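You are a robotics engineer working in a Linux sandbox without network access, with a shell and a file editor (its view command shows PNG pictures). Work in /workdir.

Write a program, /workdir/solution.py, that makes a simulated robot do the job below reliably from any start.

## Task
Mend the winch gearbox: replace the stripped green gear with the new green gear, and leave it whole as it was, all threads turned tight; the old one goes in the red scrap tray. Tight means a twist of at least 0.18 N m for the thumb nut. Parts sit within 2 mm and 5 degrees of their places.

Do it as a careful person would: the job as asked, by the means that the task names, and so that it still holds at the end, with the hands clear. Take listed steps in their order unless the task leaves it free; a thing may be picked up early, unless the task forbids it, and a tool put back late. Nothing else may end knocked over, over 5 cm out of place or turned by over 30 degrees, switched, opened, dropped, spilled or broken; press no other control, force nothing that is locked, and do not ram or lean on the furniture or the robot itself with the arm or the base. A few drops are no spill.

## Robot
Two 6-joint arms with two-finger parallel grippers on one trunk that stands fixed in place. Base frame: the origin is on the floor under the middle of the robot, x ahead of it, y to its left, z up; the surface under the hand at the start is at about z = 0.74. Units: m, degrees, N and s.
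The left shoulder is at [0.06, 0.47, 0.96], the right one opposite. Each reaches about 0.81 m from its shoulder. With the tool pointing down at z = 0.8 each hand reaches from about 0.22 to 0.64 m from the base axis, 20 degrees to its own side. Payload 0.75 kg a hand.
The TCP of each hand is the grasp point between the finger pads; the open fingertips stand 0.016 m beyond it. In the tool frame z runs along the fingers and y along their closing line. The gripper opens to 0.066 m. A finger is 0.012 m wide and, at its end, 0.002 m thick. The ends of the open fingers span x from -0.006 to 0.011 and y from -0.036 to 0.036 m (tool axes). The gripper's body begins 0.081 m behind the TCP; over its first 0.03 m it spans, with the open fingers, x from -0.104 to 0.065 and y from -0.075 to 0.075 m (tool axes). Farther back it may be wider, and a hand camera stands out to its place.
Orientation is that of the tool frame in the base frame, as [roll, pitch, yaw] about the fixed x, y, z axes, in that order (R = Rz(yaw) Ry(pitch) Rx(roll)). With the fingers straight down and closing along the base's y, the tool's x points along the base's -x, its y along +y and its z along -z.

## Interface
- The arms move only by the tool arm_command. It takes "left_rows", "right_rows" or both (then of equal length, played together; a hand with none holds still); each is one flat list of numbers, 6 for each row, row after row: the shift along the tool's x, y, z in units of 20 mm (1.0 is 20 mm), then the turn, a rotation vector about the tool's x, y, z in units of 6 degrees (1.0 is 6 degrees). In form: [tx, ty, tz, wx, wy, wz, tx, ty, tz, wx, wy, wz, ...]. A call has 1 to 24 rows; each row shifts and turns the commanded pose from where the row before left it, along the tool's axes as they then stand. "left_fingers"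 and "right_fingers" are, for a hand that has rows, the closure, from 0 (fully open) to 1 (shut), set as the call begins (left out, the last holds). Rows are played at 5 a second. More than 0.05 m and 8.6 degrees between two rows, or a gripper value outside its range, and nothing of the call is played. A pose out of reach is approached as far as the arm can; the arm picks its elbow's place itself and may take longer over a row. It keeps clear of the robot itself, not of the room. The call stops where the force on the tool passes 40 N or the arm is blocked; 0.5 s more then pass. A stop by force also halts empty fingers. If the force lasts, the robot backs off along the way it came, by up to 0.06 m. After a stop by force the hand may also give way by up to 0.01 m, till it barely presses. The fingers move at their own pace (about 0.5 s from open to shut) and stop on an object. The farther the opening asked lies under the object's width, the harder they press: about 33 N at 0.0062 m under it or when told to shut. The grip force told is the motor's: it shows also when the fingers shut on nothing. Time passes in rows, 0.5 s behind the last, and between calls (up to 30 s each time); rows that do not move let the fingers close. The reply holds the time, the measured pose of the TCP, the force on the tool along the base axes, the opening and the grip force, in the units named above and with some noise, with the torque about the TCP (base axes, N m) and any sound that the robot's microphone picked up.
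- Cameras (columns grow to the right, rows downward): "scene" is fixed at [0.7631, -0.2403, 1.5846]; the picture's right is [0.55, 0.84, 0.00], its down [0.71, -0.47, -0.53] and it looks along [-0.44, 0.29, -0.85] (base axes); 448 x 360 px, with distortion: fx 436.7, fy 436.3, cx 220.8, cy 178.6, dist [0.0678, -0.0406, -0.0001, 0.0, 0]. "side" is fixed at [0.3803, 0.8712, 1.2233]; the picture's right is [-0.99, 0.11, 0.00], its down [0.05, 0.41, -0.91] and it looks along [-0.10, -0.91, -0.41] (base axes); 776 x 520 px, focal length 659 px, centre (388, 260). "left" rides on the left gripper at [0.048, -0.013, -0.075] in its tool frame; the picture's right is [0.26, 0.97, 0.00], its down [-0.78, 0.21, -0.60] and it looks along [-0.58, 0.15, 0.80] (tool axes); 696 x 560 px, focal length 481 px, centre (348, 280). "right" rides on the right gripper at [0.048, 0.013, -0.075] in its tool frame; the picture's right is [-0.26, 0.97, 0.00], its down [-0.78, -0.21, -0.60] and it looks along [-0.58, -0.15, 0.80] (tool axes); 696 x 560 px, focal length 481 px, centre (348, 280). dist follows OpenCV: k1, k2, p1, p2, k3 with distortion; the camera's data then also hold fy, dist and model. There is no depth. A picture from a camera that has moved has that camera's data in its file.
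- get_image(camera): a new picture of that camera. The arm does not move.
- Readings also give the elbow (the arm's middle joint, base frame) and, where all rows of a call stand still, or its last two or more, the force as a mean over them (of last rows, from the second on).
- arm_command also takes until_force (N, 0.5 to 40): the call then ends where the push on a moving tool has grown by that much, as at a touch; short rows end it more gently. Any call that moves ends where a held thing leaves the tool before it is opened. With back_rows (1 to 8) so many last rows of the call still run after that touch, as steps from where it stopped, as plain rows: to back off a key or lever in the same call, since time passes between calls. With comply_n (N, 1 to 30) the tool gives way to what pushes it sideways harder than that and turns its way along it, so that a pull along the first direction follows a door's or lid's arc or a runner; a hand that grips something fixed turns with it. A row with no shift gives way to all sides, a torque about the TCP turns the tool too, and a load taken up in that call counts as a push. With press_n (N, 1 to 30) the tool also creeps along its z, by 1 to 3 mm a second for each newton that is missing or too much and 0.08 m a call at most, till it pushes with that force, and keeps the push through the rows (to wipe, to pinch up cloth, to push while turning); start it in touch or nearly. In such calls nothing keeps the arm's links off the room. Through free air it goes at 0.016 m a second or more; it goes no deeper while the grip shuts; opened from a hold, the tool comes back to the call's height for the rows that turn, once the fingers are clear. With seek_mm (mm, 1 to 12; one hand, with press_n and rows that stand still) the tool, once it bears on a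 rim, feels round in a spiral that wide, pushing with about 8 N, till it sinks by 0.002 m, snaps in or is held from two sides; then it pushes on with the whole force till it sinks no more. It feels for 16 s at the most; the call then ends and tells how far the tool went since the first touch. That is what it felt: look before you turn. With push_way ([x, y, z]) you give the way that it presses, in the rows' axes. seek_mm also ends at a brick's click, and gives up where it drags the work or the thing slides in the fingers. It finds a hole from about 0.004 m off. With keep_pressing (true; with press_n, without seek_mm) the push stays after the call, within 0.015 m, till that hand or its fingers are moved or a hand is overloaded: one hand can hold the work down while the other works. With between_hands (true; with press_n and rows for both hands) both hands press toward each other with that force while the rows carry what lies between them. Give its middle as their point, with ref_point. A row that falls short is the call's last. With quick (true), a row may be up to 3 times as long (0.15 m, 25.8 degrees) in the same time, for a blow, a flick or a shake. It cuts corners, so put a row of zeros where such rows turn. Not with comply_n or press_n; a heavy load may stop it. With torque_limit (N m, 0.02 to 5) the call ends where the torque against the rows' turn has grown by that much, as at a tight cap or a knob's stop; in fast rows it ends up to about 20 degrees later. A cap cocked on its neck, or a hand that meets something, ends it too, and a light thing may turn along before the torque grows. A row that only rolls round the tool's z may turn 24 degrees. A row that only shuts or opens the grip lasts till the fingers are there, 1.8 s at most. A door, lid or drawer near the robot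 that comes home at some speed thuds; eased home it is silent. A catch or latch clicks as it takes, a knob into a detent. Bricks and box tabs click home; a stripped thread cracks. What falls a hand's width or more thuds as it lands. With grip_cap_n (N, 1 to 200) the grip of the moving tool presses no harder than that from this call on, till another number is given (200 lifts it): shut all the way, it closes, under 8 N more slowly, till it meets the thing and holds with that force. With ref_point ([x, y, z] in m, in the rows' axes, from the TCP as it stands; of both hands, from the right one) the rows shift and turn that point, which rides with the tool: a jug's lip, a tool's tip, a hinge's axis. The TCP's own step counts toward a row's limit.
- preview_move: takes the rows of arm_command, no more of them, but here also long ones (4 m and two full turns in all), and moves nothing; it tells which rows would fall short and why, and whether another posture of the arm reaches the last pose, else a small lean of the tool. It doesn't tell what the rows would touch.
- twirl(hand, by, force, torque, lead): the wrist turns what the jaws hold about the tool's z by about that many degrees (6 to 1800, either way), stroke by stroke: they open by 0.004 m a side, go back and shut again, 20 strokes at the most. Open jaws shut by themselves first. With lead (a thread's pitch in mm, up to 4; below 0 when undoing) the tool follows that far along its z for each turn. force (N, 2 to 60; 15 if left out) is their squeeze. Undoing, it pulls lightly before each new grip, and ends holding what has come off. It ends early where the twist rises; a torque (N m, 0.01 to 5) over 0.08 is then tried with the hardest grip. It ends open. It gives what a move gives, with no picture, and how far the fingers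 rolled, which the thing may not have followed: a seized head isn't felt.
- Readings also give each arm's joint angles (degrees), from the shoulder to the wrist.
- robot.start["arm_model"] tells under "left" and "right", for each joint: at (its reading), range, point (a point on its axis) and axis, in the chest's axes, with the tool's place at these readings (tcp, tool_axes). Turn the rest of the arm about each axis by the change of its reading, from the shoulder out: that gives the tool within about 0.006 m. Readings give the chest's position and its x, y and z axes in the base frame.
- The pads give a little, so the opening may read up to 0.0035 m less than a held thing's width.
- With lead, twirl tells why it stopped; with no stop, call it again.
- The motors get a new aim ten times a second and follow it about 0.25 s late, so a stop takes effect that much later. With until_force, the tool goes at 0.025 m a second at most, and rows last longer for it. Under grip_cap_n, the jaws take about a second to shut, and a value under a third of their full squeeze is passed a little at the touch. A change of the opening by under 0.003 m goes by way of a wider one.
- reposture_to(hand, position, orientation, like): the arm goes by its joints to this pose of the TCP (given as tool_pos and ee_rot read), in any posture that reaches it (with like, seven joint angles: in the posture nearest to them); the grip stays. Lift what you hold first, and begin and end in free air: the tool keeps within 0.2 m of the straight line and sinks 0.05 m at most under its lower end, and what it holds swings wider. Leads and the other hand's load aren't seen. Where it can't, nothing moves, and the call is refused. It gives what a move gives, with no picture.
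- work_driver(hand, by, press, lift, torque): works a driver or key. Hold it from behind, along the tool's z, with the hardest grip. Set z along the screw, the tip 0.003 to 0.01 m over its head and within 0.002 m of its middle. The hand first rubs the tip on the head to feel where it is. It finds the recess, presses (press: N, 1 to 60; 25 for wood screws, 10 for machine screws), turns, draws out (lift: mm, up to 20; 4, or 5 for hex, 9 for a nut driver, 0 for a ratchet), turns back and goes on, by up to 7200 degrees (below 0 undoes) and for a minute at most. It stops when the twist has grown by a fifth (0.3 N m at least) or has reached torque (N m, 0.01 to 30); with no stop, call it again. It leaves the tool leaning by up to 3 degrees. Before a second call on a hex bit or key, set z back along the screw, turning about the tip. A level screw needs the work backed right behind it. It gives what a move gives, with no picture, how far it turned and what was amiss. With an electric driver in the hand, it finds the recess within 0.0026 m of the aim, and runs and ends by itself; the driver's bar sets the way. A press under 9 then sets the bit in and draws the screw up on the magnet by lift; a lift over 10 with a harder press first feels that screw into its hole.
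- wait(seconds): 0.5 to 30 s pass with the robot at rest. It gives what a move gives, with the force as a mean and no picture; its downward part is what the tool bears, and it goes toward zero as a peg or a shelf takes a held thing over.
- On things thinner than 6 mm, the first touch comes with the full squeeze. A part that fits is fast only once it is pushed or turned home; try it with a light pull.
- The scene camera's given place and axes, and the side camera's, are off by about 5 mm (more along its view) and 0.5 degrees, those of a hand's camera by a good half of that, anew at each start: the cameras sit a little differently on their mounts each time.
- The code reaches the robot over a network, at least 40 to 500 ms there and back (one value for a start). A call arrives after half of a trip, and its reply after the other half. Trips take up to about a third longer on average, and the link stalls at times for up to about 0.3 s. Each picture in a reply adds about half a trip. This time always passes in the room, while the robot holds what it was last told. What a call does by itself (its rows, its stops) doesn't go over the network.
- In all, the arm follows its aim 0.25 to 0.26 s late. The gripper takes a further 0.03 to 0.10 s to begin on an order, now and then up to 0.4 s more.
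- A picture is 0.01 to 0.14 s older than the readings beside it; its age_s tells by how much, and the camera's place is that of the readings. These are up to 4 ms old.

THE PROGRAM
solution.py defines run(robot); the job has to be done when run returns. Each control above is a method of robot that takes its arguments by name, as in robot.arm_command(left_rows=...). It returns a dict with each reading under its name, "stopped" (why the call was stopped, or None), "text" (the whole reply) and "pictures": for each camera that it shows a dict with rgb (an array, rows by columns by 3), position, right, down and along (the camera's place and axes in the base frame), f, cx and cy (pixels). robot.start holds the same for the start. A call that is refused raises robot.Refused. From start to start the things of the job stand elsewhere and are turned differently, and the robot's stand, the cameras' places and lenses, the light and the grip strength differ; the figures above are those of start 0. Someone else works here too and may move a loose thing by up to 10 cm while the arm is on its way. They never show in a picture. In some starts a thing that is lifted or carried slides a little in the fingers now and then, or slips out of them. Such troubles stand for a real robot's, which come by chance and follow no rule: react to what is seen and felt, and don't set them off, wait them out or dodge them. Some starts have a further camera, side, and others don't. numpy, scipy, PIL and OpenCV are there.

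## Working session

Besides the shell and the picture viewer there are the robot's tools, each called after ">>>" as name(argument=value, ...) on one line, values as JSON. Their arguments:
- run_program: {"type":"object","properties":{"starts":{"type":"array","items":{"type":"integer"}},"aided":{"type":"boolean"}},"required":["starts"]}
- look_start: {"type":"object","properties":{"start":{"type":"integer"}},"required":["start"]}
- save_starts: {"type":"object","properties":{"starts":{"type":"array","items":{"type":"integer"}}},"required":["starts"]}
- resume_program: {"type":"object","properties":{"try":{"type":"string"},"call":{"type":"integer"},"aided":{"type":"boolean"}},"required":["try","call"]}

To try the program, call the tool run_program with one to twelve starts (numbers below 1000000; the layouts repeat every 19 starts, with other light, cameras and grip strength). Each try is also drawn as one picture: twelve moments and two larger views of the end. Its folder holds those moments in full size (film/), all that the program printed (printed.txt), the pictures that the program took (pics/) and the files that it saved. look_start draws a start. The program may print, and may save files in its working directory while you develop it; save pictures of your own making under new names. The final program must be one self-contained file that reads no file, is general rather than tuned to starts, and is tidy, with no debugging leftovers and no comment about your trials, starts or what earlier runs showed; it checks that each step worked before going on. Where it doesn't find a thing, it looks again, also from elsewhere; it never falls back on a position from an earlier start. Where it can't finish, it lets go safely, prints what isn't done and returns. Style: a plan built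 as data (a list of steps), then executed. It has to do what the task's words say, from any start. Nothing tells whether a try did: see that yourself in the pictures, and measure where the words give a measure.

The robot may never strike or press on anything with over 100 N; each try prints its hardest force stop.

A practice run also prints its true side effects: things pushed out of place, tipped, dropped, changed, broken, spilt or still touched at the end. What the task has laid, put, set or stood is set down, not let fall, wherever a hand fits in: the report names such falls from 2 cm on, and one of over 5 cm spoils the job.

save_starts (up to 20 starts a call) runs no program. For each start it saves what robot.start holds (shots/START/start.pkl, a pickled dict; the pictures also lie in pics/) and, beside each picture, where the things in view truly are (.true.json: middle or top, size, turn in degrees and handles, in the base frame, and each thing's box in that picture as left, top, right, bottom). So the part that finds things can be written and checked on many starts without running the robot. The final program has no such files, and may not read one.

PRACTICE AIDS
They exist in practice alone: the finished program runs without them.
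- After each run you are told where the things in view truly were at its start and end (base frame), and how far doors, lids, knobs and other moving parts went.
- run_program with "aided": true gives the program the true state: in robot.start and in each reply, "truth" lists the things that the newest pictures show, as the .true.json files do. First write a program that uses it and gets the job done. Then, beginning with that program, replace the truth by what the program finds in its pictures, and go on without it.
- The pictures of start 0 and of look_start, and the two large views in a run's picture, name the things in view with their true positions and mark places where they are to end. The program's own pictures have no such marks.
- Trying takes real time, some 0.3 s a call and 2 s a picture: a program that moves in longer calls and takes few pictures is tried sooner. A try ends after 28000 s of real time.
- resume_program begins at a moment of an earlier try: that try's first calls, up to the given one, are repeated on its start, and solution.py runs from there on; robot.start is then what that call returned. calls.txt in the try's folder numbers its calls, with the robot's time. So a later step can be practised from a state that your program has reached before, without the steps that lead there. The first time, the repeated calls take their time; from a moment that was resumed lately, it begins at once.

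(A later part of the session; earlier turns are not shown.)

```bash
                                     if part.mounted and part.colour and part.toothed]''')
s=s.replace('soft(view.dark())','soft(view.colour("black"))').replace('score > 1.0 else','score > 0.8 else')
s+='''

def find_bar(view, bar):
    """The few poses at which the outline of the bar's top suits the picture best."""
    xs, ys = np.arange(100.0, 720, 2), np.arange(-800.0, 800, 2)
    tones, seen = view.from_above(view.tones, xs, ys, TABLE + bar.height)
    top, left, rows, columns = np.array(cv2.boundingRect(seen.astype(np.uint8)))[[1, 0, 3, 2]]
    field = cv2.copyMakeBorder(edge_field(tones, seen)[top:top + rows, left:left + columns], *[60] * 4, 0)
    outline = np.vstack([np.c_[solid.points, solid.normals] for solid in bar.solids])
    found = []
    for yaw in np.arange(0, 180, 2.0):
        turn = rot(UP * yaw * DEG)[1::-1, :2]
        stencil = edge_stencil(outline[:, :2] @ turn.T / 2 + 60, outline[:, 2:] @ turn.T, (121, 121))
        _, score, _, (column, row) = cv2.minMaxLoc(cv2.matchTemplate(field, stencil, cv2.TM_CCORR))
        found.append((score, upright((xs[top + row], ys[left + column], TABLE), yaw)))
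    poses = []
    for _, pose in sorted(found, key=lambda item: -item[0]):
        if all(np.abs(apply(inv(other) @ pose, [(-60, 0, 0), (60, 0, 0)])[:, 1]).max() > 12 for other in poses):
            poses.append(pose)
    return poses[:4]


def find_table_edge(view, before):
    """Where the table ends toward the robot, given that it reaches at least to x = before."""
    xs = np.arange(max(before, 240.0), 224, -4)
    tones, seen = view.from_above(view.tones, xs, GRID_Y, TABLE)
    steps = [np.linalg.norm(np.median(step[both], 0)) if both.any() else 1.0
             for step, both in zip(tones[2:] - tones[:-2], seen[2:] & seen[:-2])]
    return xs[np.argmax(np.array(steps) >= 0.7 * max(steps))]


def bare_table(view):
    """Which cells of the grid look like bare table, and which the picture shows at all."""
    tones, seen = view.from_above(cv2.GaussianBlur(view.tones, (0, 0), view.width / 500), GRID_X, GRID_Y, TABLE)
    seen = cv2.erode(seen.astype(np.uint8), np.ones((3, 3))) > 0
    strip = seen & (GRID[..., 0] > 300) & (GRID[..., 0] < 520)
    if not strip.any():
        return strip, strip
    off = tones - np.percentile(tones[strip], (60,), axis=0) * (1, 0, 0) - np.median(tones[strip], 0) * (0, 1, 1)
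    slope = np.sqrt(sum(cv2.Sobel(tones, -1, 1 - k, k) ** 2 for k in (0, 1)).sum(2)) / 8
    return (off[..., 0] > -0.5) & (np.linalg.norm(off[..., 1:], axis=2) < 0.13) & (slope < 0.06), seen
'''
open(p,'w').write(s)
p='src/30_vision.py'
sub(p,'''            small = cv2.GaussianBlur(self.tones, (0, 0), 1.4)[::2, ::2]
            gx, gy = (cv2.Sobel(small, -1, 1 - k, k) / 8 for k in (0, 1))
            xx, yy, xy = (gx * gx).sum(2), (gy * gy).sum(2), (gx * gy).sum(2)
            self.field = np.dstack([xx - yy, 2 * xy]) * (self.free[::2, ::2] / (xx + yy + 0.035 ** 2))[..., None]
''','''            self.field = edge_field(cv2.GaussianBlur(self.tones, (0, 0), 1.4)[::2, ::2], self.free[::2, ::2])
''')
sub(p,'''        stencil = np.zeros((high[1] - low[1], high[0] - low[0], 2), np.float32)
        np.add.at(stencil, (cells[:, 1] - low[1], cells[:, 0] - low[0]),
                  np.c_[normals[:, 0] ** 2 - normals[:, 1] ** 2, 2 * normals[:, 0] * normals[:, 1]])
''','')
sub(p,'''cv2.warpAffine(self.field.astype(np.float32), move''','''cv2.warpAffine(self.field, move''')
sub(p,'''cv2.matchTemplate(window, cv2.GaussianBlur(stencil, (0, 0), 0.8), cv2.TM_CCORR) / len(pixels)''','''cv2.matchTemplate(window, edge_stencil(cells - low, normals, high - low), cv2.TM_CCORR)''')
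sub(p,'''class View:
''','''def edge_field(tones, valid):
    """The direction of the edges at each pixel, as the cosine and sine of twice its angle."""
    gx, gy = (cv2.Sobel(tones, -1, 1 - k, k) / 8 for k in (0, 1))
    xx, yy, xy = (gx * gx).sum(2), (gy * gy).sum(2), (gx * gy).sum(2)
    return (np.dstack([xx - yy, 2 * xy]) * (valid / (xx + yy + 0.035 ** 2))[..., None]).astype(np.float32)


def edge_stencil(pixels, normals, size):
    """The like of edge_field for edge points of a shape."""
    stencil, cells = np.zeros((size[1], size[0], 2), np.float32), np.round(pixels).astype(int)
    np.add.at(stencil, (cells[:, 1], cells[:, 0]),
              np.c_[normals[:, 0] ** 2 - normals[:, 1] ** 2, 2 * normals[:, 0] * normals[:, 1]] / len(cells))
    return cv2.GaussianBlur(stencil, (0, 0), 0.8)


class View:
''')
sub('src/10_base.py','from scipy.optimize import minimize\n','')
E
cat > src/50_bench.py <<'E'

# ---------------------------------------------------------------- the bench: what is where

class Bench:
    """Knows where the arms and the parts are.

    One Kalman filter holds both arms' calibration and the place (x, y, yaw) of the gearbox, which stands loose.
    """
    SCATTER = spread(0.3, 0.14)       # what the calibration leaves unexplained

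    def __init__(self, robot):
        self.robot = robot
        self.state = np.zeros(37)
        self.covariance = np.diag(np.r_[Arm.PRIOR, Arm.PRIOR, 0, 0, 0] ** 2)
        self.slots = {"left": slice(0, 17), "right": slice(17, 34)}
        self.arms = [Arm(robot, name, self.state[slot]) for name, slot in self.slots.items()]
        self.parts = make_parts()
        self.tray = self.parts["scrap tray"]
        self.bare, self.mapped, self.table_edge = np.zeros(GRID.shape[:2]), np.zeros(GRID.shape[:2]), 0.0

    # ---- places

    @property
    def box(self):
        return upright((*self.state[34:36], TABLE), self.state[36] / DEG)

    def seat(self, part):
        return self.box @ part.seat

    def holder(self, part):
        return part.hand.tool() if part.hand else self.box if part.mounted else np.eye(4)

    def pose_of(self, part):
        return self.holder(part) @ part.place

    def put(self, part, pose, hand=None, mounted=False):
        """Notes where a part is and what it moves with."""
        for arm in self.arms:
            arm.holding = part if arm is hand else None if arm.holding is part else arm.holding
        part.hand, part.mounted = hand, mounted
        part.place = inv(self.holder(part)) @ pose

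    def off_seat(self, part):
        """The part's pose against its seat."""
        return inv(self.seat(part)) @ self.pose_of(part)

    def rise(self, part):
        return self.off_seat(part)[2, 3]

    def known(self, but=None):
        return [part for part in self.parts.values() if part.place is not None and part is not but]

    def nearest_arm(self, pose):
        return min(self.arms, key=lambda arm: arm.distance(pose[:3, 3]))

    # ---- the filter

    def doubt_box(self, shift, turn):
        self.covariance[34:, 34:] += np.diag([shift, shift, turn * DEG]) ** 2

    def update(self, mismatch, noise):
        """Iterated Kalman update; mismatch() gives measured minus expected, and its slopes by the state."""
        before = self.state.copy()
        for _ in range(3):
            error, slopes = mismatch()
            gain = self.covariance @ slopes.T @ np.linalg.inv(slopes @ self.covariance @ slopes.T + noise)
            self.state[:] = before + gain @ (error + slopes @ (self.state - before))
        kept = np.eye(37) - gain @ slopes
        self.covariance = kept @ self.covariance @ kept.T + gain @ noise @ gain.T

    def learn_mount(self, arm, view):
        """Finds how the camera sits on the gripper from the fingers' outlines."""
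        six, information, share = fit_fingers(view, inv(arm.mount), arm.opening)
        say("mount", arm.name, six[:3], "share %.2f" % share)
        if share > 0.45:
            noise = np.linalg.inv(information + np.diag([0.01] * 3 + [100] * 3)) + spread(0.15, 0.05)
            self.update(lambda: (-six - arm.values[11:], np.eye(37)[self.slots[arm.name]][11:]), 3 * noise)

    def sight_slopes(self, arm, pivot):
        """The camera's twist against the gearbox for each unit of the state."""
        slopes = np.zeros((6, 37))
        slopes[:, self.slots[arm.name]] = arm.camera_slopes(pivot)
        slopes[:, 34:] = -lever(pivot - self.box[:3, 3])[:, [0, 1, 5]]
        return slopes

    # ---- reading pictures

    def in_camera(self, view, parts):
        return [(part, inv(view.pose) @ self.pose_of(part)) for part in parts]

    def sight(self, arm, view, without=None):
        """Fits the gearbox in a hand's picture and updates the filter; tells whether it was seen well."""
        fixed = [part for part in self.known(without) if part.mounted]
        others = [part for part in self.known() if part.hand is arm or part is without]
        along = np.clip(apply(inv(self.box), arm.tool()[:3, 3])[0], -100, 100)
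        pivot, axes = apply(self.box, (along, 0, 80)), np.kron(np.eye(2), view.pose[:3, :3])
        slopes = self.sight_slopes(arm, pivot)
        doubt = axes.T @ (slopes @ self.covariance @ slopes.T + 4 * self.SCATTER) @ axes
        fit = Fit(view, self.in_camera(view, fixed), self.in_camera(view, others), apply(inv(view.pose), pivot), doubt)
        fit.run()
        note("sight " + arm.name, view, fit, untwist(view.pose @ inv(fit.motion) @ inv(view.pose), pivot))
        if fit.score < 0.3 or fit.count < 50:
            return False
        seen = inv(self.box) @ view.pose @ inv(fit.motion)
        noise = np.linalg.inv(axes @ fit.information @ axes.T / 4 + 1e-6 * np.eye(6)) + self.SCATTER

        def mismatch():
            return untwist(self.box @ seen @ inv(arm.camera()), pivot), self.sight_slopes(arm, pivot)

        arm.nudge = np.zeros(3)
        error = mismatch()[0]
        surprise = error @ np.linalg.solve(slopes @ self.covariance @ slopes.T + noise, error)
        say("      surprise %.1f" % surprise, "box", self.state[34:36], "%.1f" % (self.state[36] / DEG))
        if surprise > 80:
            return False
        self.update(mismatch, noise)
        arm.nudge = (self.SCATTER @ np.linalg.solve(noise, mismatch()[0]))[:3]
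        arm.place_view(view)
        return True

    def measure(self, view, part, guess, shift, turn):
        """Fits one part near a guess of its pose; gives the pose and how well it suits the picture."""
        pose = inv(view.pose) @ guess
        others = [other for other in self.known(part) if other.seat is not None]
        pivot, doubt = apply(pose, UP * part.height / 2), spread(shift, turn, pose[:3, :3])
        fit = Fit(view, [(part, pose)], self.in_camera(view, others), pivot, doubt).run(teeth=False)
        found = view.pose @ fit.motion @ pose
        note("measure " + part.name, view, fit, untwist(found @ inv(guess), apply(guess, UP * part.height / 2)))
        return found, fit.score * min(fit.count / 40, 1)

    def search(self, view, part, near):
        """Looks for a loose part all over a hand's picture; gives its pose or None."""
        if part.round:
            size = np.pi * part.radius ** 2
            guesses = [upright(middle - UP * part.height / 3) for middle, area
                       in blobs(view, part.colour, TABLE + part.height / 3) if 0.3 * size < area < 3 * size]
        else:
            guesses = find_bar(view, part)
        twins = [self.pose_of(other) for other in self.known(part) if other.width == part.width]
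        guesses = [guess for guess in guesses if all(apart(guess, twin) > part.radius for twin in twins)]
        for guess in sorted(guesses, key=lambda guess: apart(guess, near))[:5]:
            pose = self.measure(view, part, guess, 7, 9 if part.round else 2)[0]
            pose, score = self.measure(view, part, pose, 2, 4 if part.round else 1)
            if score > 0.27 and abs(pose[2, 3] - TABLE - 12) < 25:
                return pose
        return None

    def map_table(self, view):
        bare, seen = bare_table(view)
        self.bare += bare * seen
        self.mapped += seen
        note_map(self, view, bare, seen)

    # ---- choosing grips and spots

    def awkwardness(self, arm, part, tools, rise):
        """For each pose of the tool, how hard it is to hold a part there and rise higher; inf if out of reach."""
        stretches = np.array([max(arm.stretch(tool), arm.stretch(shifted(tool, UP * rise))) for tool in tools])
        rolls = np.abs([arm.roll_at(tool) for tool in tools])
        costs = rolls / 45 + np.maximum(stretches - 578, 0) / 5 + np.array([tilt(tool, -UP) for tool in tools]) / 8
        costs[(stretches > arm.REACH - 3) | (rolls > 140)] = np.inf
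        usable = np.isfinite(costs)
        if usable.any():
            hand = hand_points(part.width + 14)
            points = np.vstack([apply(tool, hand) for tool in np.array(tools)[usable]])
            for other in self.known(part):
                gaps = other.gap(apply(inv(self.pose_of(other)), points)).reshape(-1, len(hand)).min(1)
                costs[usable] += np.maximum(8 - gaps, 0) ** 2 / 10
            costs[usable] += np.maximum(TABLE + 2 - points[:, 2].reshape(-1, len(hand)).min(1), 0) ** 2
        return costs

    def headroom(self, part, pose):
        """How far above that pose the hand must be able to take the part."""
        return part.post - part.seat[2, 3] + 25 if apart(pose, self.seat(part)) < 5 else 30

    def choose_grip(self, arm, part, poses, leans=range(0, 28, 3)):
        """The grip on a part at the first pose that serves the others too, and its cost."""
        best = (np.inf, None)
        for lean in leans:
            if lean / 6 < best[0]:
                grips = [part.grip(yaw, lean) for yaw in part.yaws]
                costs = [self.awkwardness(arm, part, [pose @ grip for grip in grips], self.headroom(part, pose))
                         for pose in poses]
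                best = min(best, (lean / 6 + np.min(costs, 1).sum(), grips[costs[0].argmin()]), key=lambda b: b[0])
        return best

    def choose_yaw(self, part, pose):
        """The turn about its own axis at which the held part is best brought to that pose."""
        turns = [upright((0, 0, 0), yaw) for yaw in part.yaws]
        tools = [pose @ turn @ inv(part.place) for turn in turns]
        costs = self.awkwardness(part.hand, part, tools, self.headroom(part, pose) - 15)
        if np.isinf(costs.min()):
            raise Trouble(f"the {part.name} does not get there as it is held")
        return turns[costs.argmin()]

    def free_spots(self, part, arms):
        """Poses on the bare table, with room round them and handy for these arms, the best first."""
        free = (self.bare > 0.55 * self.mapped) & (GRID[..., 0] > self.table_edge)
        gaps = {other: other.gap(apply(inv(self.pose_of(other)), GRID.reshape(-1, 3))).reshape(free.shape)
                for other in self.known(part)}
        gaps[self.tray] = np.abs(apply(inv(self.tray.place), GRID)).max(2) - 60
        free &= np.min(list(gaps.values()), 0) > 4
        room = 4 * cv2.distanceTransform(np.pad(free, 1).astype(np.uint8), cv2.DIST_L2, 3)[1:-1, 1:-1]
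        from_box = gaps[self.parts["case"]]
        costs = from_box / 120 + np.maximum(90 - from_box, 0) / 12 + np.maximum(300 - GRID[..., 0], 0) / 15
        for arm in arms:
            distance = np.linalg.norm((GRID - arm.shoulder)[..., :2], axis=2)
            costs += (np.maximum(distance - 480, 0) / 70) ** 2 + np.maximum(290 - distance, 0) / 12
        spots = []
        for yaw in (0,) if part.round else range(0, 180, 15):
            line = np.zeros((61, 61), np.uint8)
            end = np.round(heading(yaw)[1::-1] * (0 if part.round else part.length / 4)).astype(int)
            cv2.line(line, (30 - end).tolist(), (30 + end).tolist(), 1)
            space = cv2.erode(room, line, borderValue=0) - part.radius
            total = np.where(space > 10, costs + np.maximum(55 - space, 0) / 8, np.inf)[::4, ::4].ravel()
            spots += [(total[cell], upright(GRID[::4, ::4].reshape(-1, 3)[cell], yaw))
                      for cell in total.argsort()[:30] if np.isfinite(total[cell])]
        return [spot for _, spot in sorted(spots, key=lambda item: item[0])]
E
cat > src/60_look.py <<'E'

# ---------------------------------------------------------------- getting about and looking

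class Lookout(Bench):
    """Moves the hands about and keeps the bench up to date by looking."""
    CARRY = TABLE + 114.0             # height of the lowest point of the hand and its load on the way

    def raised(self, arm, pose):
        """The pose, lifted to carrying height if it is lower."""
        points = np.vstack([TIPS] + ([apply(arm.holding.place, arm.holding.corners)] if arm.holding else []))
        return shifted(pose, UP * max(self.CARRY - apply(pose, points)[:, 2].min(), 0))

    def park(self, arm):
        spot = frame(hand_down(0), arm.shoulder + (250, 0, 50))
        if np.linalg.norm((arm.tool() - spot)[:3, 3]) > 40:
            self.travel(arm, spot, alone=False)

    def travel(self, arm, pose, alone=True, **options):
        """Takes the hand to a pose: up, across and down, the other hand being out of the way."""
        for other in self.arms:
            if alone and other is not arm:
                self.park(other)
        now, way = arm.tool(), []
        if apart(pose, now) > 15 or np.linalg.norm(rotvec((pose @ inv(now))[:3, :3])) > 12 * DEG:
            way = [arm.leaning(self.raised(arm, end)) for end in (now, pose)
                   if self.raised(arm, end)[2, 3] > end[2, 3] + 4]
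        arm.go(*way, pose, **options)

    def view_of(self, arm, point, distance=280, turn=0.0, lean=0.0):
        """Takes a picture in which the point lies between the fingertips."""
        straight = hand_down(arm.outward(point) + turn, lean)
        axis = np.cross(heading(arm.outward(point)), UP) * DEG
        for extra in range(0, 50, 2):
            rotation = rot(axis * extra) @ straight
            way = rot(axis * extra / 2) @ straight @ unit(np.array([-0.5, 0.14 * arm.side, 0.86]))
            pose = self.raised(arm, frame(rotation, point - distance * way - rotation @ arm.mount[:3, 3]))
            if arm.stretch(pose) < arm.REACH - 8:
                break
        self.travel(arm, pose, opening=None if arm.holding else 66)
        return arm.picture()

    def fixed_views(self):
        """New pictures from the cameras that stand in the room."""
        for name in ("scene", "side"):
            if name in self.robot.start["pictures"]:
                yield View(self.robot.get_image(camera=name)["pictures"][name])

    def overviews(self):
        """Pictures of the whole table, the cheapest first."""
        yield from self.fixed_views()
        for arm in self.arms:
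            self.park(arm)
        yield from self.fixed_views()
        for aside in (60, 260, 460):
            for arm in self.arms:
                yield self.view_of(arm, np.array([400, aside * arm.side, TABLE]), 380)

    def find_box(self, arm=None):
        """Finds the gearbox anew."""
        for view in self.overviews():
            pose = find_gearbox(view, self.parts.values())
            for _ in range(2):
                if pose is not None:
                    self.state[34:] = *pose[:2, 3], azimuth(pose[:3, 0]) * DEG
                    self.covariance[34:], self.covariance[:, 34:] = 0, 0
                    self.doubt_box(14, 6)
                    viewer = arm or self.nearest_arm(pose)
                    close = self.view_of(viewer, apply(pose, UP * 60), 260)
                    if self.sight(viewer, close):
                        return
                    pose = find_gearbox(close, self.parts.values())
        raise Trouble("the gearbox is not to be seen")

    def look(self, arm, without=None):
        """Takes a picture at the gearbox and brings its place up to date."""
        view = arm.picture()
        for shift, turn in ((1.5, 0.7), (8, 4)):
            self.doubt_box(shift, turn)
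            if self.sight(arm, view, without):
                return view
        self.find_box(arm)
        raise Trouble("the gearbox had to be found again")

    def calibrate(self, arm):
        """Gets to know an arm by looking at the gearbox from several sides."""
        good = 0
        for along, distance, turn, lean in ((0, 250, 0, 0), (-50, 200, 60, 12), (50, 200, -60, 12), (0, 180, 0, 0),
                                            (0, 220, 30, 0), (0, 220, -30, 0)):
            if good < 4:
                view = self.view_of(arm, apply(self.box, (along, 0, 70)), distance, turn, lean)
                self.learn_mount(arm, view)
                good += self.sight(arm, arm.place_view(view))
                self.map_table(view)
        if good < 3:
            self.find_box()
            raise Trouble(f"the {arm.name} camera does not show the gearbox well")

    def find_scrap_tray(self):
        for view in self.overviews():
            self.tray.place = find_tray(view)
            if self.tray.place is not None:
                return
        raise Trouble("the scrap tray is not to be seen")

    def survey(self):
        """Finds the gearbox, the tray and the bare table, and calibrates the arms."""
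        for arm in self.arms:
            self.learn_mount(arm, View(self.robot.start["pictures"][arm.name]))
        self.find_box()
        self.find_scrap_tray()
        for arm in sorted(self.arms, key=lambda arm: arm.distance(self.box[:3, 3])):
            self.calibrate(arm)
            for aside in (160, 360, 540):
                self.map_table(self.view_of(arm, np.array([430, aside * arm.side, TABLE]), 360))
        standing = np.vstack([apply(self.pose_of(part), part.corners) for part in (self.parts["case"], self.tray)])
        self.table_edge = find_table_edge(View(self.robot.start["pictures"]["scene"]), standing[:, 0].min())

    def likely_places(self, part):
        """Where to look for a loose part, the likeliest first."""
        if part.place is not None:
            yield part.place
        if part.toothed:
            for view in self.fixed_views():
                for middle, area in blobs(view, part.colour, TABLE + 15)[:4]:
                    if 500 < area < 6000 and apart(upright(middle), self.box) > 70 and all(
                            apart(upright(middle), self.pose_of(other)) > 50
                            for other in self.known(part) if other.colour == part.colour):
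                        yield upright(middle - UP * 15)
        if part.place is not None:
            for angle in range(0, 360, 90):
                yield shifted(part.place, 110 * heading(angle))
        for aside in (80, -80, 240, -240, 400, -400, 560, -560):
            yield upright((400, aside, TABLE))

    def locate(self, part):
        """Finds a loose part with a hand's camera."""
        for near in self.likely_places(part):
            at = np.r_[max(near[0, 3], 300), near[1, 3], TABLE]
            pose = self.search(self.view_of(self.nearest_arm(near), at), part, near)
            if pose is not None:
                return self.put(part, pose)
        raise Trouble(f"the {part.name} is not to be seen")

    def check_hold(self, part, view):
        """Measures how a part sits in the fingers."""
        arm = part.hand
        if arm.opening < part.width - 5:
            raise Trouble(f"the {part.name} is not in the fingers")
        for shift, turn in ((1.5, 2.5), (4, 8)):
            pose, score = self.measure(view, part, self.pose_of(part), shift, turn)
            if score > 0.3:
                self.put(part, pose, arm)
                say("      in hand", part.place[:3, 3], part.place[:3, 2] / DEG, "open %.1f" % arm.opening, rel(self, part))
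                return
        raise Trouble(f"the {part.name} does not show in the fingers")

    def check_mounted(self, part, view):
        """Measures how a part sits in the gearbox; tells whether it is on its post."""
        pose, score = self.measure(view, part, self.pose_of(part), (1, 1, 2.5), 1.5)
        found = score > 0.25 and apart(pose, self.seat(part)) < 3
        self.put(part, pose if found else self.pose_of(part), mounted=found)
        say("      mounted", found, rel(self, part))
        return found
E
cat > src/70_work.py <<'E'

# ---------------------------------------------------------------- the work

class Mechanic(Lookout):
    """The steps of the job. Each takes things as it finds them, so it can be tried again."""
    PITCH = 1.25                      # of the studs' thread
    THREAD = 7.3                      # how far a nut rises before it comes off
    TIGHT = 0.38                      # N m by the wrist's reading, which holds some friction

    # ---- taking and putting down

    def close_on(self, arm, part):
        arm.fingers(0)
        say("      shut %.1f" % arm.opening, "F", arm.force)
        if abs(arm.opening - part.width + 1) > 3.5:
            arm.fingers(part.width + 14)
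            raise Trouble(f"the fingers missed the {part.name}")

    def reach_for(self, arm, part, tool):
        """Brings the open fingers round a part, looking on the way; tool() is the pose that they are to have."""
        for _ in range(3):
            above = arm.leaning(shifted(tool(), UP * 32))
            self.travel(arm, above, opening=part.width + 26)
            if part.mounted:
                self.look(arm)
            else:
                pose, score = self.measure(arm.picture(), part, part.place, 3, 4 if part.round else 1.5)
                if score < 0.3:
                    raise Trouble(f"the {part.name} is no longer where it was")
                self.put(part, pose)
            if apart(above, tool()) < 6:
                arm.go(tool(), pace=8, opening=part.width + 14)
                return arm.aim(tool(), within=0.8, height=2, turn=3 if part.round else 0.5)
        raise Trouble(f"the hand does not get over the {part.name}")

    def lift(self, arm, part):
        """Lifts what the fingers have closed on, and checks that it came along."""
        mounted = part.mounted
        by = part.post - part.seat[2, 3] - self.rise(part) + 18 if mounted else 35
        self.put(part, self.pose_of(part), arm)
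        arm.go(arm.leaning(shifted(arm.tool(), UP * by)), pace=4)
        self.check_hold(part, self.look(arm) if mounted else arm.picture())

    def take(self, arm, part, grip):
        if grip is None:
            raise Trouble(f"the {part.name} is out of reach")
        say("take", part.name, arm.name, "lean %.0f roll %.0f" % (tilt(grip, -UP), arm.roll_at(self.pose_of(part) @ grip)), self.pose_of(part)[:3, 3], "tilt %.0f" % tilt(self.pose_of(part)))
        self.reach_for(arm, part, lambda: self.pose_of(part) @ grip)
        self.close_on(arm, part)
        self.lift(arm, part)

    def pick_up(self, part, goal=None, leans=range(0, 28, 3)):
        """Takes a part so that it can be brought to goal, by way of the table if no arm reaches both."""
        if part.hand:
            return
        if not part.mounted:
            self.locate(part)
        poses = [self.pose_of(part)] + ([] if goal is None else [goal])
        (cost, grip), arm = min(((self.choose_grip(arm, part, poses, leans), arm) for arm in self.arms),
                                key=lambda option: option[0][0])
        say("choice", part.name, arm.name, "cost %.1f" % cost)
        giver, taker = self.nearest_arm(poses[0]), self.nearest_arm(poses[-1])
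        if cost > 30 and giver is not taker:
            for spot in self.free_spots(part, self.arms):
                first, handing = self.choose_grip(giver, part, [poses[0], spot])
                if first + self.choose_grip(taker, part, [spot, goal], leans)[0] < min(cost, 45):
                    self.take(giver, part, handing)
                    self.set_down(part, spot)
                    return self.pick_up(part, goal, leans)
        if grip is None:
            (cost, grip), arm = self.choose_grip(giver, part, poses, range(28, 56, 3)), giver
        self.take(arm, part, grip)

    def let_go(self, part, mounted=False):
        """Opens the fingers and draws the hand up from the part."""
        arm = part.hand or self.nearest_arm(self.pose_of(part))
        self.put(part, self.pose_of(part), mounted=mounted)
        arm.fingers(part.width + 14)
        arm.go(arm.leaning(shifted(arm.tool(), UP * 35)), pace=8)
        arm.fingers(part.width + 30)

    def carry_over(self, part, spot):
        """Brings the held part above a spot; gives the pose in which it is to be put there."""
        arm, pose = part.hand, spot @ self.choose_yaw(part, spot)
        self.travel(arm, arm.leaning(shifted(pose, UP * 42) @ inv(part.place)))
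        return pose

    def set_down(self, part, spot):
        arm, pose = part.hand, self.carry_over(part, spot)
        self.check_hold(part, arm.picture())
        arm.go(shifted(pose, UP * 6) @ inv(part.place), pace=6)
        arm.sink(self.pose_of(part)[2, 3] - pose[2, 3] + 5)
        height = self.pose_of(part)[2, 3] - pose[2, 3]
        say("      set down", part.name, pose[:3, 3], "height %.1f" % height, "F", arm.force)
        if height > 7:
            self.mapped += 9 * (np.linalg.norm(GRID - pose[:3, 3], axis=2) < part.radius)
            raise Trouble(f"something is in the way under the {part.name}")
        self.let_go(part)
        found, score = self.measure(arm.picture(), part, part.place, 2, 2)
        if score < 0.27:
            raise Trouble(f"the {part.name} did not stay where it was put")
        self.put(part, found)

    def put_aside(self, part):
        """Sets the held part down on the bare table."""
        if part.hand:
            spots = self.free_spots(part, [part.hand])
            if not spots:
                raise Trouble(f"there is no room for the {part.name}")
            self.set_down(part, spots[0])

    # ---- the bar and the gears

    def take_off(self, part):
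        if part.mounted:
            self.pick_up(part)

    def in_tray(self, part):
        return not part.hand and np.abs(apply(inv(self.tray.place), self.pose_of(part)[:3, 3])[:2]).max() < 40

    def scrap(self, part):
        """Takes a part out and sets it down in the scrap tray."""
        if not part.mounted and not part.hand:
            self.locate(part)
            self.find_scrap_tray()
        if self.in_tray(part):
            return
        self.pick_up(part, self.tray.place)
        arm = part.hand
        for _ in range(3):
            self.carry_over(part, shifted(self.tray.place, UP * 4))
            view = arm.picture()
            view.cover(apply(inv(view.pose) @ self.pose_of(part), part.corners))
            before, seen = self.tray.place, find_tray(view)
            say("      tray", before[:3, 3], seen if seen is None else seen[:3, 3])
            if seen is None:
                self.park(arm)
                self.find_scrap_tray()
            else:
                self.tray.place = seen
                if apart(before, seen) < 25:
                    break
        self.set_down(part, shifted(self.tray.place, UP * 4))
        seen = find_tray(self.view_of(arm, self.tray.place[:3, 3]))
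        self.tray.place = self.tray.place if seen is None else seen
        if seen is None or not self.in_tray(part):
            raise Trouble(f"the {part.name} is not in the tray")

    def present(self, part, turn):
        """Sets the held part on the top of its post, turned so about its axis."""
        arm, top = part.hand, part.post - part.seat[2, 3]

        def above(height):
            return arm.leaning(self.seat(part) @ shifted(turn, UP * height) @ inv(part.place), part.place[:3, 3])

        for _ in range(3):
            self.travel(arm, above(top + 28))
            self.check_hold(part, self.look(arm))
            if apart(self.pose_of(part), self.seat(part)) < 7:
                arm.go(above(top + 4), pace=5)
                arm.aim(above(top + 4), part.place[:3, 3], within=0.6, height=2.8, turn=3 if part.round else 0.15)
                say("      aimed", rel(self, part))
                arm.sink(self.rise(part) - top + 5)
                say("      touched", rel(self, part), "F", arm.force)
                return
        raise Trouble(f"the {part.name} does not get over its post")

    def seated(self, part):
        off = self.off_seat(part)
        return off[2, 3] + np.hypot(*off[2, :2]) * (0 if part.round else part.length / 2) < 1.6

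    def fit(self, part):
        """Puts a gear on its axle or the bar on its studs."""
        if part.mounted and self.seated(part):
            return
        self.pick_up(part, self.seat(part))
        arm, top = part.hand, part.post - part.seat[2, 3]
        self.present(part, self.choose_yaw(part, self.seat(part)))
        if self.rise(part) > top - 2.2:
            arm.press(5, point=part.place[:3, 3], seek_mm=4)
            say("      sought", rel(self, part))
            self.check_hold(part, self.look(arm))
            if self.rise(part) > top - 1.5:
                raise Trouble(f"the {part.name} did not go onto its post")
        if self.rise(part) > 10:
            arm.sink(self.rise(part) - 4)
            say("      sunk", rel(self, part))
        for _ in range(4):
            if part.toothed and 3 < self.rise(part) < 12:
                arm.press(5, [2] * 4 + [-2] * 8 + [2] * 4, part.place[:3, 3])
                say("      wiggled", rel(self, part))
            else:
                arm.sink(min(self.rise(part), 6) + 3)
                say("      sunk", rel(self, part), "F", arm.force)
            self.check_hold(part, self.look(arm))
            if self.seated(part):
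                self.let_go(part, mounted=True)
                if self.check_mounted(part, self.look(arm, without=part)) and self.seated(part):
                    return
                break
        raise Trouble(f"the {part.name} did not go down to its seat")

    # ---- the nuts

    def stroke_for(self, arm, nut):
        """The lean of the grip on a nut, and how far the hand can turn it to either side of straight out."""
        at = self.seat(nut)[:3, 3]
        if arm.distance(at) < 600:
            return 0, 155
        halves = [half for half in range(15, 80, 5) for side in (-1, 1)
                  if arm.stretch(frame(at=at + 7 * UP) @ nut.grip(arm.outward(at) + side * half, 26)) > arm.REACH - 4]
        if halves[:1] == [15]:
            raise Trouble(f"the {nut.name} is out of reach")
        return 26, min(halves + [80]) - 5

    def grip_nut(self, arm, nut, way):
        """Grips a nut on its stud for a stroke to the left (way 1) or right; gives the stroke's angle."""
        lean, half = self.stroke_for(arm, nut)

        def tool():
            at = self.pose_of(nut)[:3, 3]
            return arm.leaning(frame(at=at) @ nut.grip(arm.outward(at) - way * half, lean))

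        if np.linalg.norm(arm.miss(tool())) < 8 and abs(tilt(arm.tool(), -UP) - lean) < 8:
            arm.fingers(nut.width + 12)
            arm.turn(-way * half - arm.roll_at(arm.tool()), self.seat(nut)[:3, 3])
        else:
            self.reach_for(arm, nut, tool)
        pose, score = self.measure(self.look(arm, without=nut), nut, self.pose_of(nut), (0.3, 0.3, 1.5), 0.3)
        seen = (inv(self.seat(nut)) @ pose)[2, 3]
        say("      rise %.2f seen %.2f" % (self.rise(nut), seen), "miss", arm.miss(tool()))
        if score < 0.2:
            self.put(nut, pose)
            raise Trouble(f"the {nut.name} is not on its stud")
        nut.place = shifted(nut.place, UP * 0.3 * (seen - self.rise(nut)))
        arm.aim(tool(), within=1.0, height=2)
        self.close_on(arm, nut)
        return 2 * half

    def turn_nut(self, arm, nut, by):
        rise = self.PITCH * by / 360
        arm.turn(by, self.seat(nut)[:3, 3], rise)
        nut.place = shifted(nut.place, UP * rise)
        say("      turned %d rise %.2f" % (by, self.rise(nut)), "T", arm.torque, "roll T %.2f" % (arm.torque @ arm.tool()[:3, 2]), "F", arm.force)

    def unscrew(self, nut):
        arm = self.nearest_arm(self.seat(nut))
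        for _ in range(40):
            if not nut.mounted:
                return
            self.turn_nut(arm, nut, self.grip_nut(arm, nut, 1))
            if self.rise(nut) > self.THREAD + 0.2:
                nut.place = shifted(nut.seat, UP * self.THREAD)
                self.lift(arm, nut)
        raise Trouble(f"the {nut.name} does not come off")

    def start_nut(self, nut):
        """Fetches a nut, sets it on its stud and gives it the first stroke."""
        arm = self.nearest_arm(self.seat(nut))
        lean, half = self.stroke_for(arm, nut)
        if nut.hand and (nut.hand is not arm or abs(tilt(nut.place, -UP) - lean) > 10):
            self.put_aside(nut)
        if not nut.hand:
            self.locate(nut)
            self.take(arm, nut, self.choose_grip(arm, nut, [nut.place], [lean])[1])
        self.present(nut, upright((0, 0, 0), half - arm.roll_at(self.seat(nut) @ inv(nut.place))))
        self.put(nut, shifted(self.seat(nut), UP * self.THREAD), mounted=True)
        self.turn_nut(arm, nut, -2 * half)

    def screw_on(self, nut):
        """Turns a nut down its stud until it is tight."""
        if not nut.mounted:
            self.start_nut(nut)
        arm = self.nearest_arm(self.seat(nut))
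        for _ in range(45):
            left, firm = self.grip_nut(arm, nut, -1), 0
            while left > 1:
                twist = -arm.torque @ arm.tool()[:3, 2]
                step = min(left, 5 if firm else max(15, (self.rise(nut) - 0.8) / self.PITCH * 360))
                self.turn_nut(arm, nut, -step)
                left, twist = left - step, abs(arm.torque @ arm.tool()[:3, 2])
                firm = firm + (twist > 0.2) if twist > 0.15 else 0
                if self.rise(nut) < 1.2 and (twist > self.TIGHT or firm > 8):
                    self.let_go(nut, mounted=True)
                    if self.check_mounted(nut, self.look(arm, without=nut)) and self.seated(nut):
                        return
                    raise Trouble(f"the {nut.name} is tight before it is down")
        raise Trouble(f"the {nut.name} does not get tight")

    # ---- after a mishap, and at the end

    def recover(self):
        """Notes what the hands have lost, and takes them up from the work."""
        for arm in self.arms:
            part = arm.holding
            if part:
                arm.fingers(0)
            if part and arm.opening < part.width - 5:
                self.put(part, upright((*self.pose_of(part)[:2, 3], TABLE), azimuth(self.pose_of(part)[:3, 0])))
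            if not arm.holding and arm.opening < 36:
                arm.fingers(arm.opening + 12)
            arm.go(arm.leaning(self.raised(arm, shifted(arm.tool(), UP * 5))), pace=5)

    def stand_clear(self):
        for arm in self.arms:
            if arm.holding:
                self.put_aside(arm.holding)
            self.park(arm)
E
cat > src/90_plan.py <<'E'

# ---------------------------------------------------------------- the plan

PLAN = [
    ("look the bench over", Mechanic.survey, None),
    ("unscrew the", Mechanic.unscrew, "drum-end nut"),
    ("put aside the", Mechanic.put_aside, "drum-end nut"),
    ("unscrew the", Mechanic.unscrew, "motor-end nut"),
    ("put aside the", Mechanic.put_aside, "motor-end nut"),
    ("lift off the", Mechanic.take_off, "bridge bar"),
    ("put aside the", Mechanic.put_aside, "bridge bar"),
    ("lift off the", Mechanic.take_off, "drum gear"),
    ("put aside the", Mechanic.put_aside, "drum gear"),
    ("scrap the", Mechanic.scrap, "stripped gear"),
    ("fit the", Mechanic.fit, "new gear"),
    ("fit the", Mechanic.fit, "drum gear"),
    ("fit the", Mechanic.fit, "bridge bar"),
    ("screw on the", Mechanic.screw_on, "motor-end nut"),
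    ("screw on the", Mechanic.screw_on, "drum-end nut"),
    ("take the hands away", Mechanic.stand_clear, None),
]
TRIES = 6


def wording(step):
    return f"{step[0]} {step[2] or ''}".strip()


def carry_out(mechanic, step):
    """Does a step, trying again after a mishap; tells whether it worked."""
    _, action, name = step
    for attempt in range(TRIES):
        try:
            if attempt:
                mechanic.recover()
            action(mechanic, *([mechanic.parts[name]] if name else []))
            return True
        except (Trouble, mechanic.robot.Refused) as trouble:
            print(f"{wording(step)}: {trouble}")
            say("TROUBLE", wording(step), trouble, "| call", mechanic.robot._n)
    return False


def run(robot):
    mechanic = Mechanic(robot)
    for index, step in enumerate(PLAN):
        if not carry_out(mechanic, step):
            print("Not done:", "; ".join(wording(step) for step in PLAN[index:-1]))
            carry_out(mechanic, PLAN[-1])
            return
    print("The gearbox is mended.")
E
python3 - <<'E'
s=open('/workdir/dev/debug.py').read()
a=s.index('def _plain(b):')
s=s[:a]+'''def rel(b, part):
    p = b.off_seat(part)
    return "rel %s tilt %s yaw %.1f" % (p[:3, 3], p[:2, 2] / DEG, azimuth(p[:3, 0]))


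def note_map(b, view, bare, seen):
    _count[0] += 1
    im = view.from_above(view.rgb, GRID_X, GRID_Y, TABLE)[0][..., ::-1] * seen[..., None]
    im = (255 * (im / 255) ** 0.7).astype(np.uint8)
    marked = im.copy(); marked[bare & seen, 1] = 255
    total = np.dstack([255 * b.bare / np.maximum(b.mapped, 1)] * 3).astype(np.uint8)
    cv2.imwrite("n%03d_map.jpg" % _count[0], np.vstack([x[::-1, ::-1] for x in (im, marked, total)]))


def _plain(b):
    def flat(o, skip):
        return {k: copy.deepcopy(v) for k, v in vars(o).items() if k not in skip}
    return dict(bench=flat(b, ("robot", "arms", "parts", "slots", "tray")),
                arms=[dict(flat(a, ("robot", "values", "holding")), holding=a.holding and a.holding.name) for a in b.arms],
                parts={n: dict({k: copy.deepcopy(v) for k, v in vars(p).items() if k in ("place", "mounted")}, hand=p.hand and p.hand.name, phases=[s.phase for s in p.solids if s.teeth]) for n, p in b.parts.items()})


'''+s[s.index('def _restore'):s.index('def checkpoint')]+'''def checkpoint(b, index):
    n = b.robot._n
    start = dict(b.robot.start)
    _pickle.dump((_plain(b), start, index), open("ck%04d.pkl" % n, "wb"))
    clock = max([e[2].get("clock", 0) for e in _events[-30:]])
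    say("CHECKPOINT", n, "step", index, wording(PLAN[index]), "clock %.0f" % clock, "cpu %.0f" % __import__("time").process_time())
    _save()


def tr(robot):
    say("    truth", "; ".join("%s %d %d %d y%d t%d" % (n[:7], *c, y, t or 0) for n, c, y, t in _truth(robot) if any(w in n for w in ("nut", "case", "bar", "green", "drum", "scrap"))))


_STOP = 99


def run(robot):
    robot = _Spy(robot)
    try:
        first = 0
        if _RESUME:
            data, start, first = _pickle.load(open("/workdir/runs/%s/ck%04d.pkl" % _RESUME, "rb"))
            robot.start, robot._n = start, _RESUME[1]
        b = Mechanic(robot)
        if _RESUME:
            _restore(b, data)
        globals()["_B"] = b
        for index in range(first, min(len(PLAN), _STOP)):
            checkpoint(b, index)
            if not carry_out(b, PLAN[index]):
                print("Not done from", wording(PLAN[index])); say("FAILED", wording(PLAN[index]))
                carry_out(b, PLAN[-1])
                break
            tr(robot)
        else:
            print("The gearbox is mended."); say("DONE")
    except Exception:
        import traceback; say(traceback.format_exc()); print(traceback.format_exc())
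    _save()
'''
s=s.replace('''def _save():
    _pickle.dump(_events, open("events.pkl", "wb"))
''','''def _save():
    with open("events.pkl", "ab") as f:
        for e in _events[_saved[0]:]:
            _pickle.dump(e, f)
    for e in _events[_saved[0]:]:
        e[2].pop("pictures", None)
    _saved[0] = len(_events)


def _load(run):
    out = []
    with open("/workdir/runs/%s/events.pkl" % run, "rb") as f:
        while f.peek(1):
            out.append(_pickle.load(f))
    return out


_saved = [0]
''').replace('''_pickle.load(open("/workdir/runs/%s/events.pkl" % _REPLAY[0], "rb"))[''','''_load(_REPLAY[0])[''')
s=s.replace('''            self.last = reply
''','''            self.last = reply if reply.get("truth") else getattr(self, "last", reply)
''').replace('''self._robot, self.start, self.Refused, self._n, self._old = robot,''','''self.last = {}
        self._robot, self.start, self.Refused, self._n, self._old = robot,''')
s=s.replace('''    say(name, "score''','''    say(name, "score''').replace('''say(name, "score %.2f n %d" % (fit.score, fit.count), six[:3], six[3:] / DEG)''','''say(name, "call %d" % (len(_events) - 1 + (_RESUME[1] if _RESUME else 0)), "score %.2f n %d" % (fit.score, fit.count), six[:3], six[3:] / DEG)''')
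s=s.replace('cv2.imwrite(name + ".jpg", im)','cv2.imwrite(name + ".jpg", im, [1, 80])')
open('/workdir/dev/debug.py','w').write(s)
E
cat > dev/y1.py <<'E'
cv2.setNumThreads(1)
def _peek(b, part):
    b.locate(part); tr(b.robot); say("located", part.place[:3, 3], apply(part.place, UP * 17), tilt(part.place))
    for arm in b.arms: say(arm.name, b.choose_grip(arm, part, [part.place, b.seat(part)])[0])
    for n in ("drum-end nut", "bridge bar"):
        for arm in b.arms: say("spot", n, arm.name, [s[:2, 3] for s in b.free_spots(b.parts[n], [arm])[:1]])
    say("relay", [s[:2, 3] for s in b.free_spots(part, b.arms)[:3]], "edge", b.table_edge)
PLAN[1] = ("peek", _peek, "new gear")
_STOP = 2
E
dev/build.sh dev/y1.py; df -h /workdir | tail -1; free -m
```

```text
/dev/vda        252G  2.5G   79G   3% /
               total        used        free      shared  buff/cache   available
Mem:            3984         349        3669          13         180        3635
Swap:              0           0           0
```

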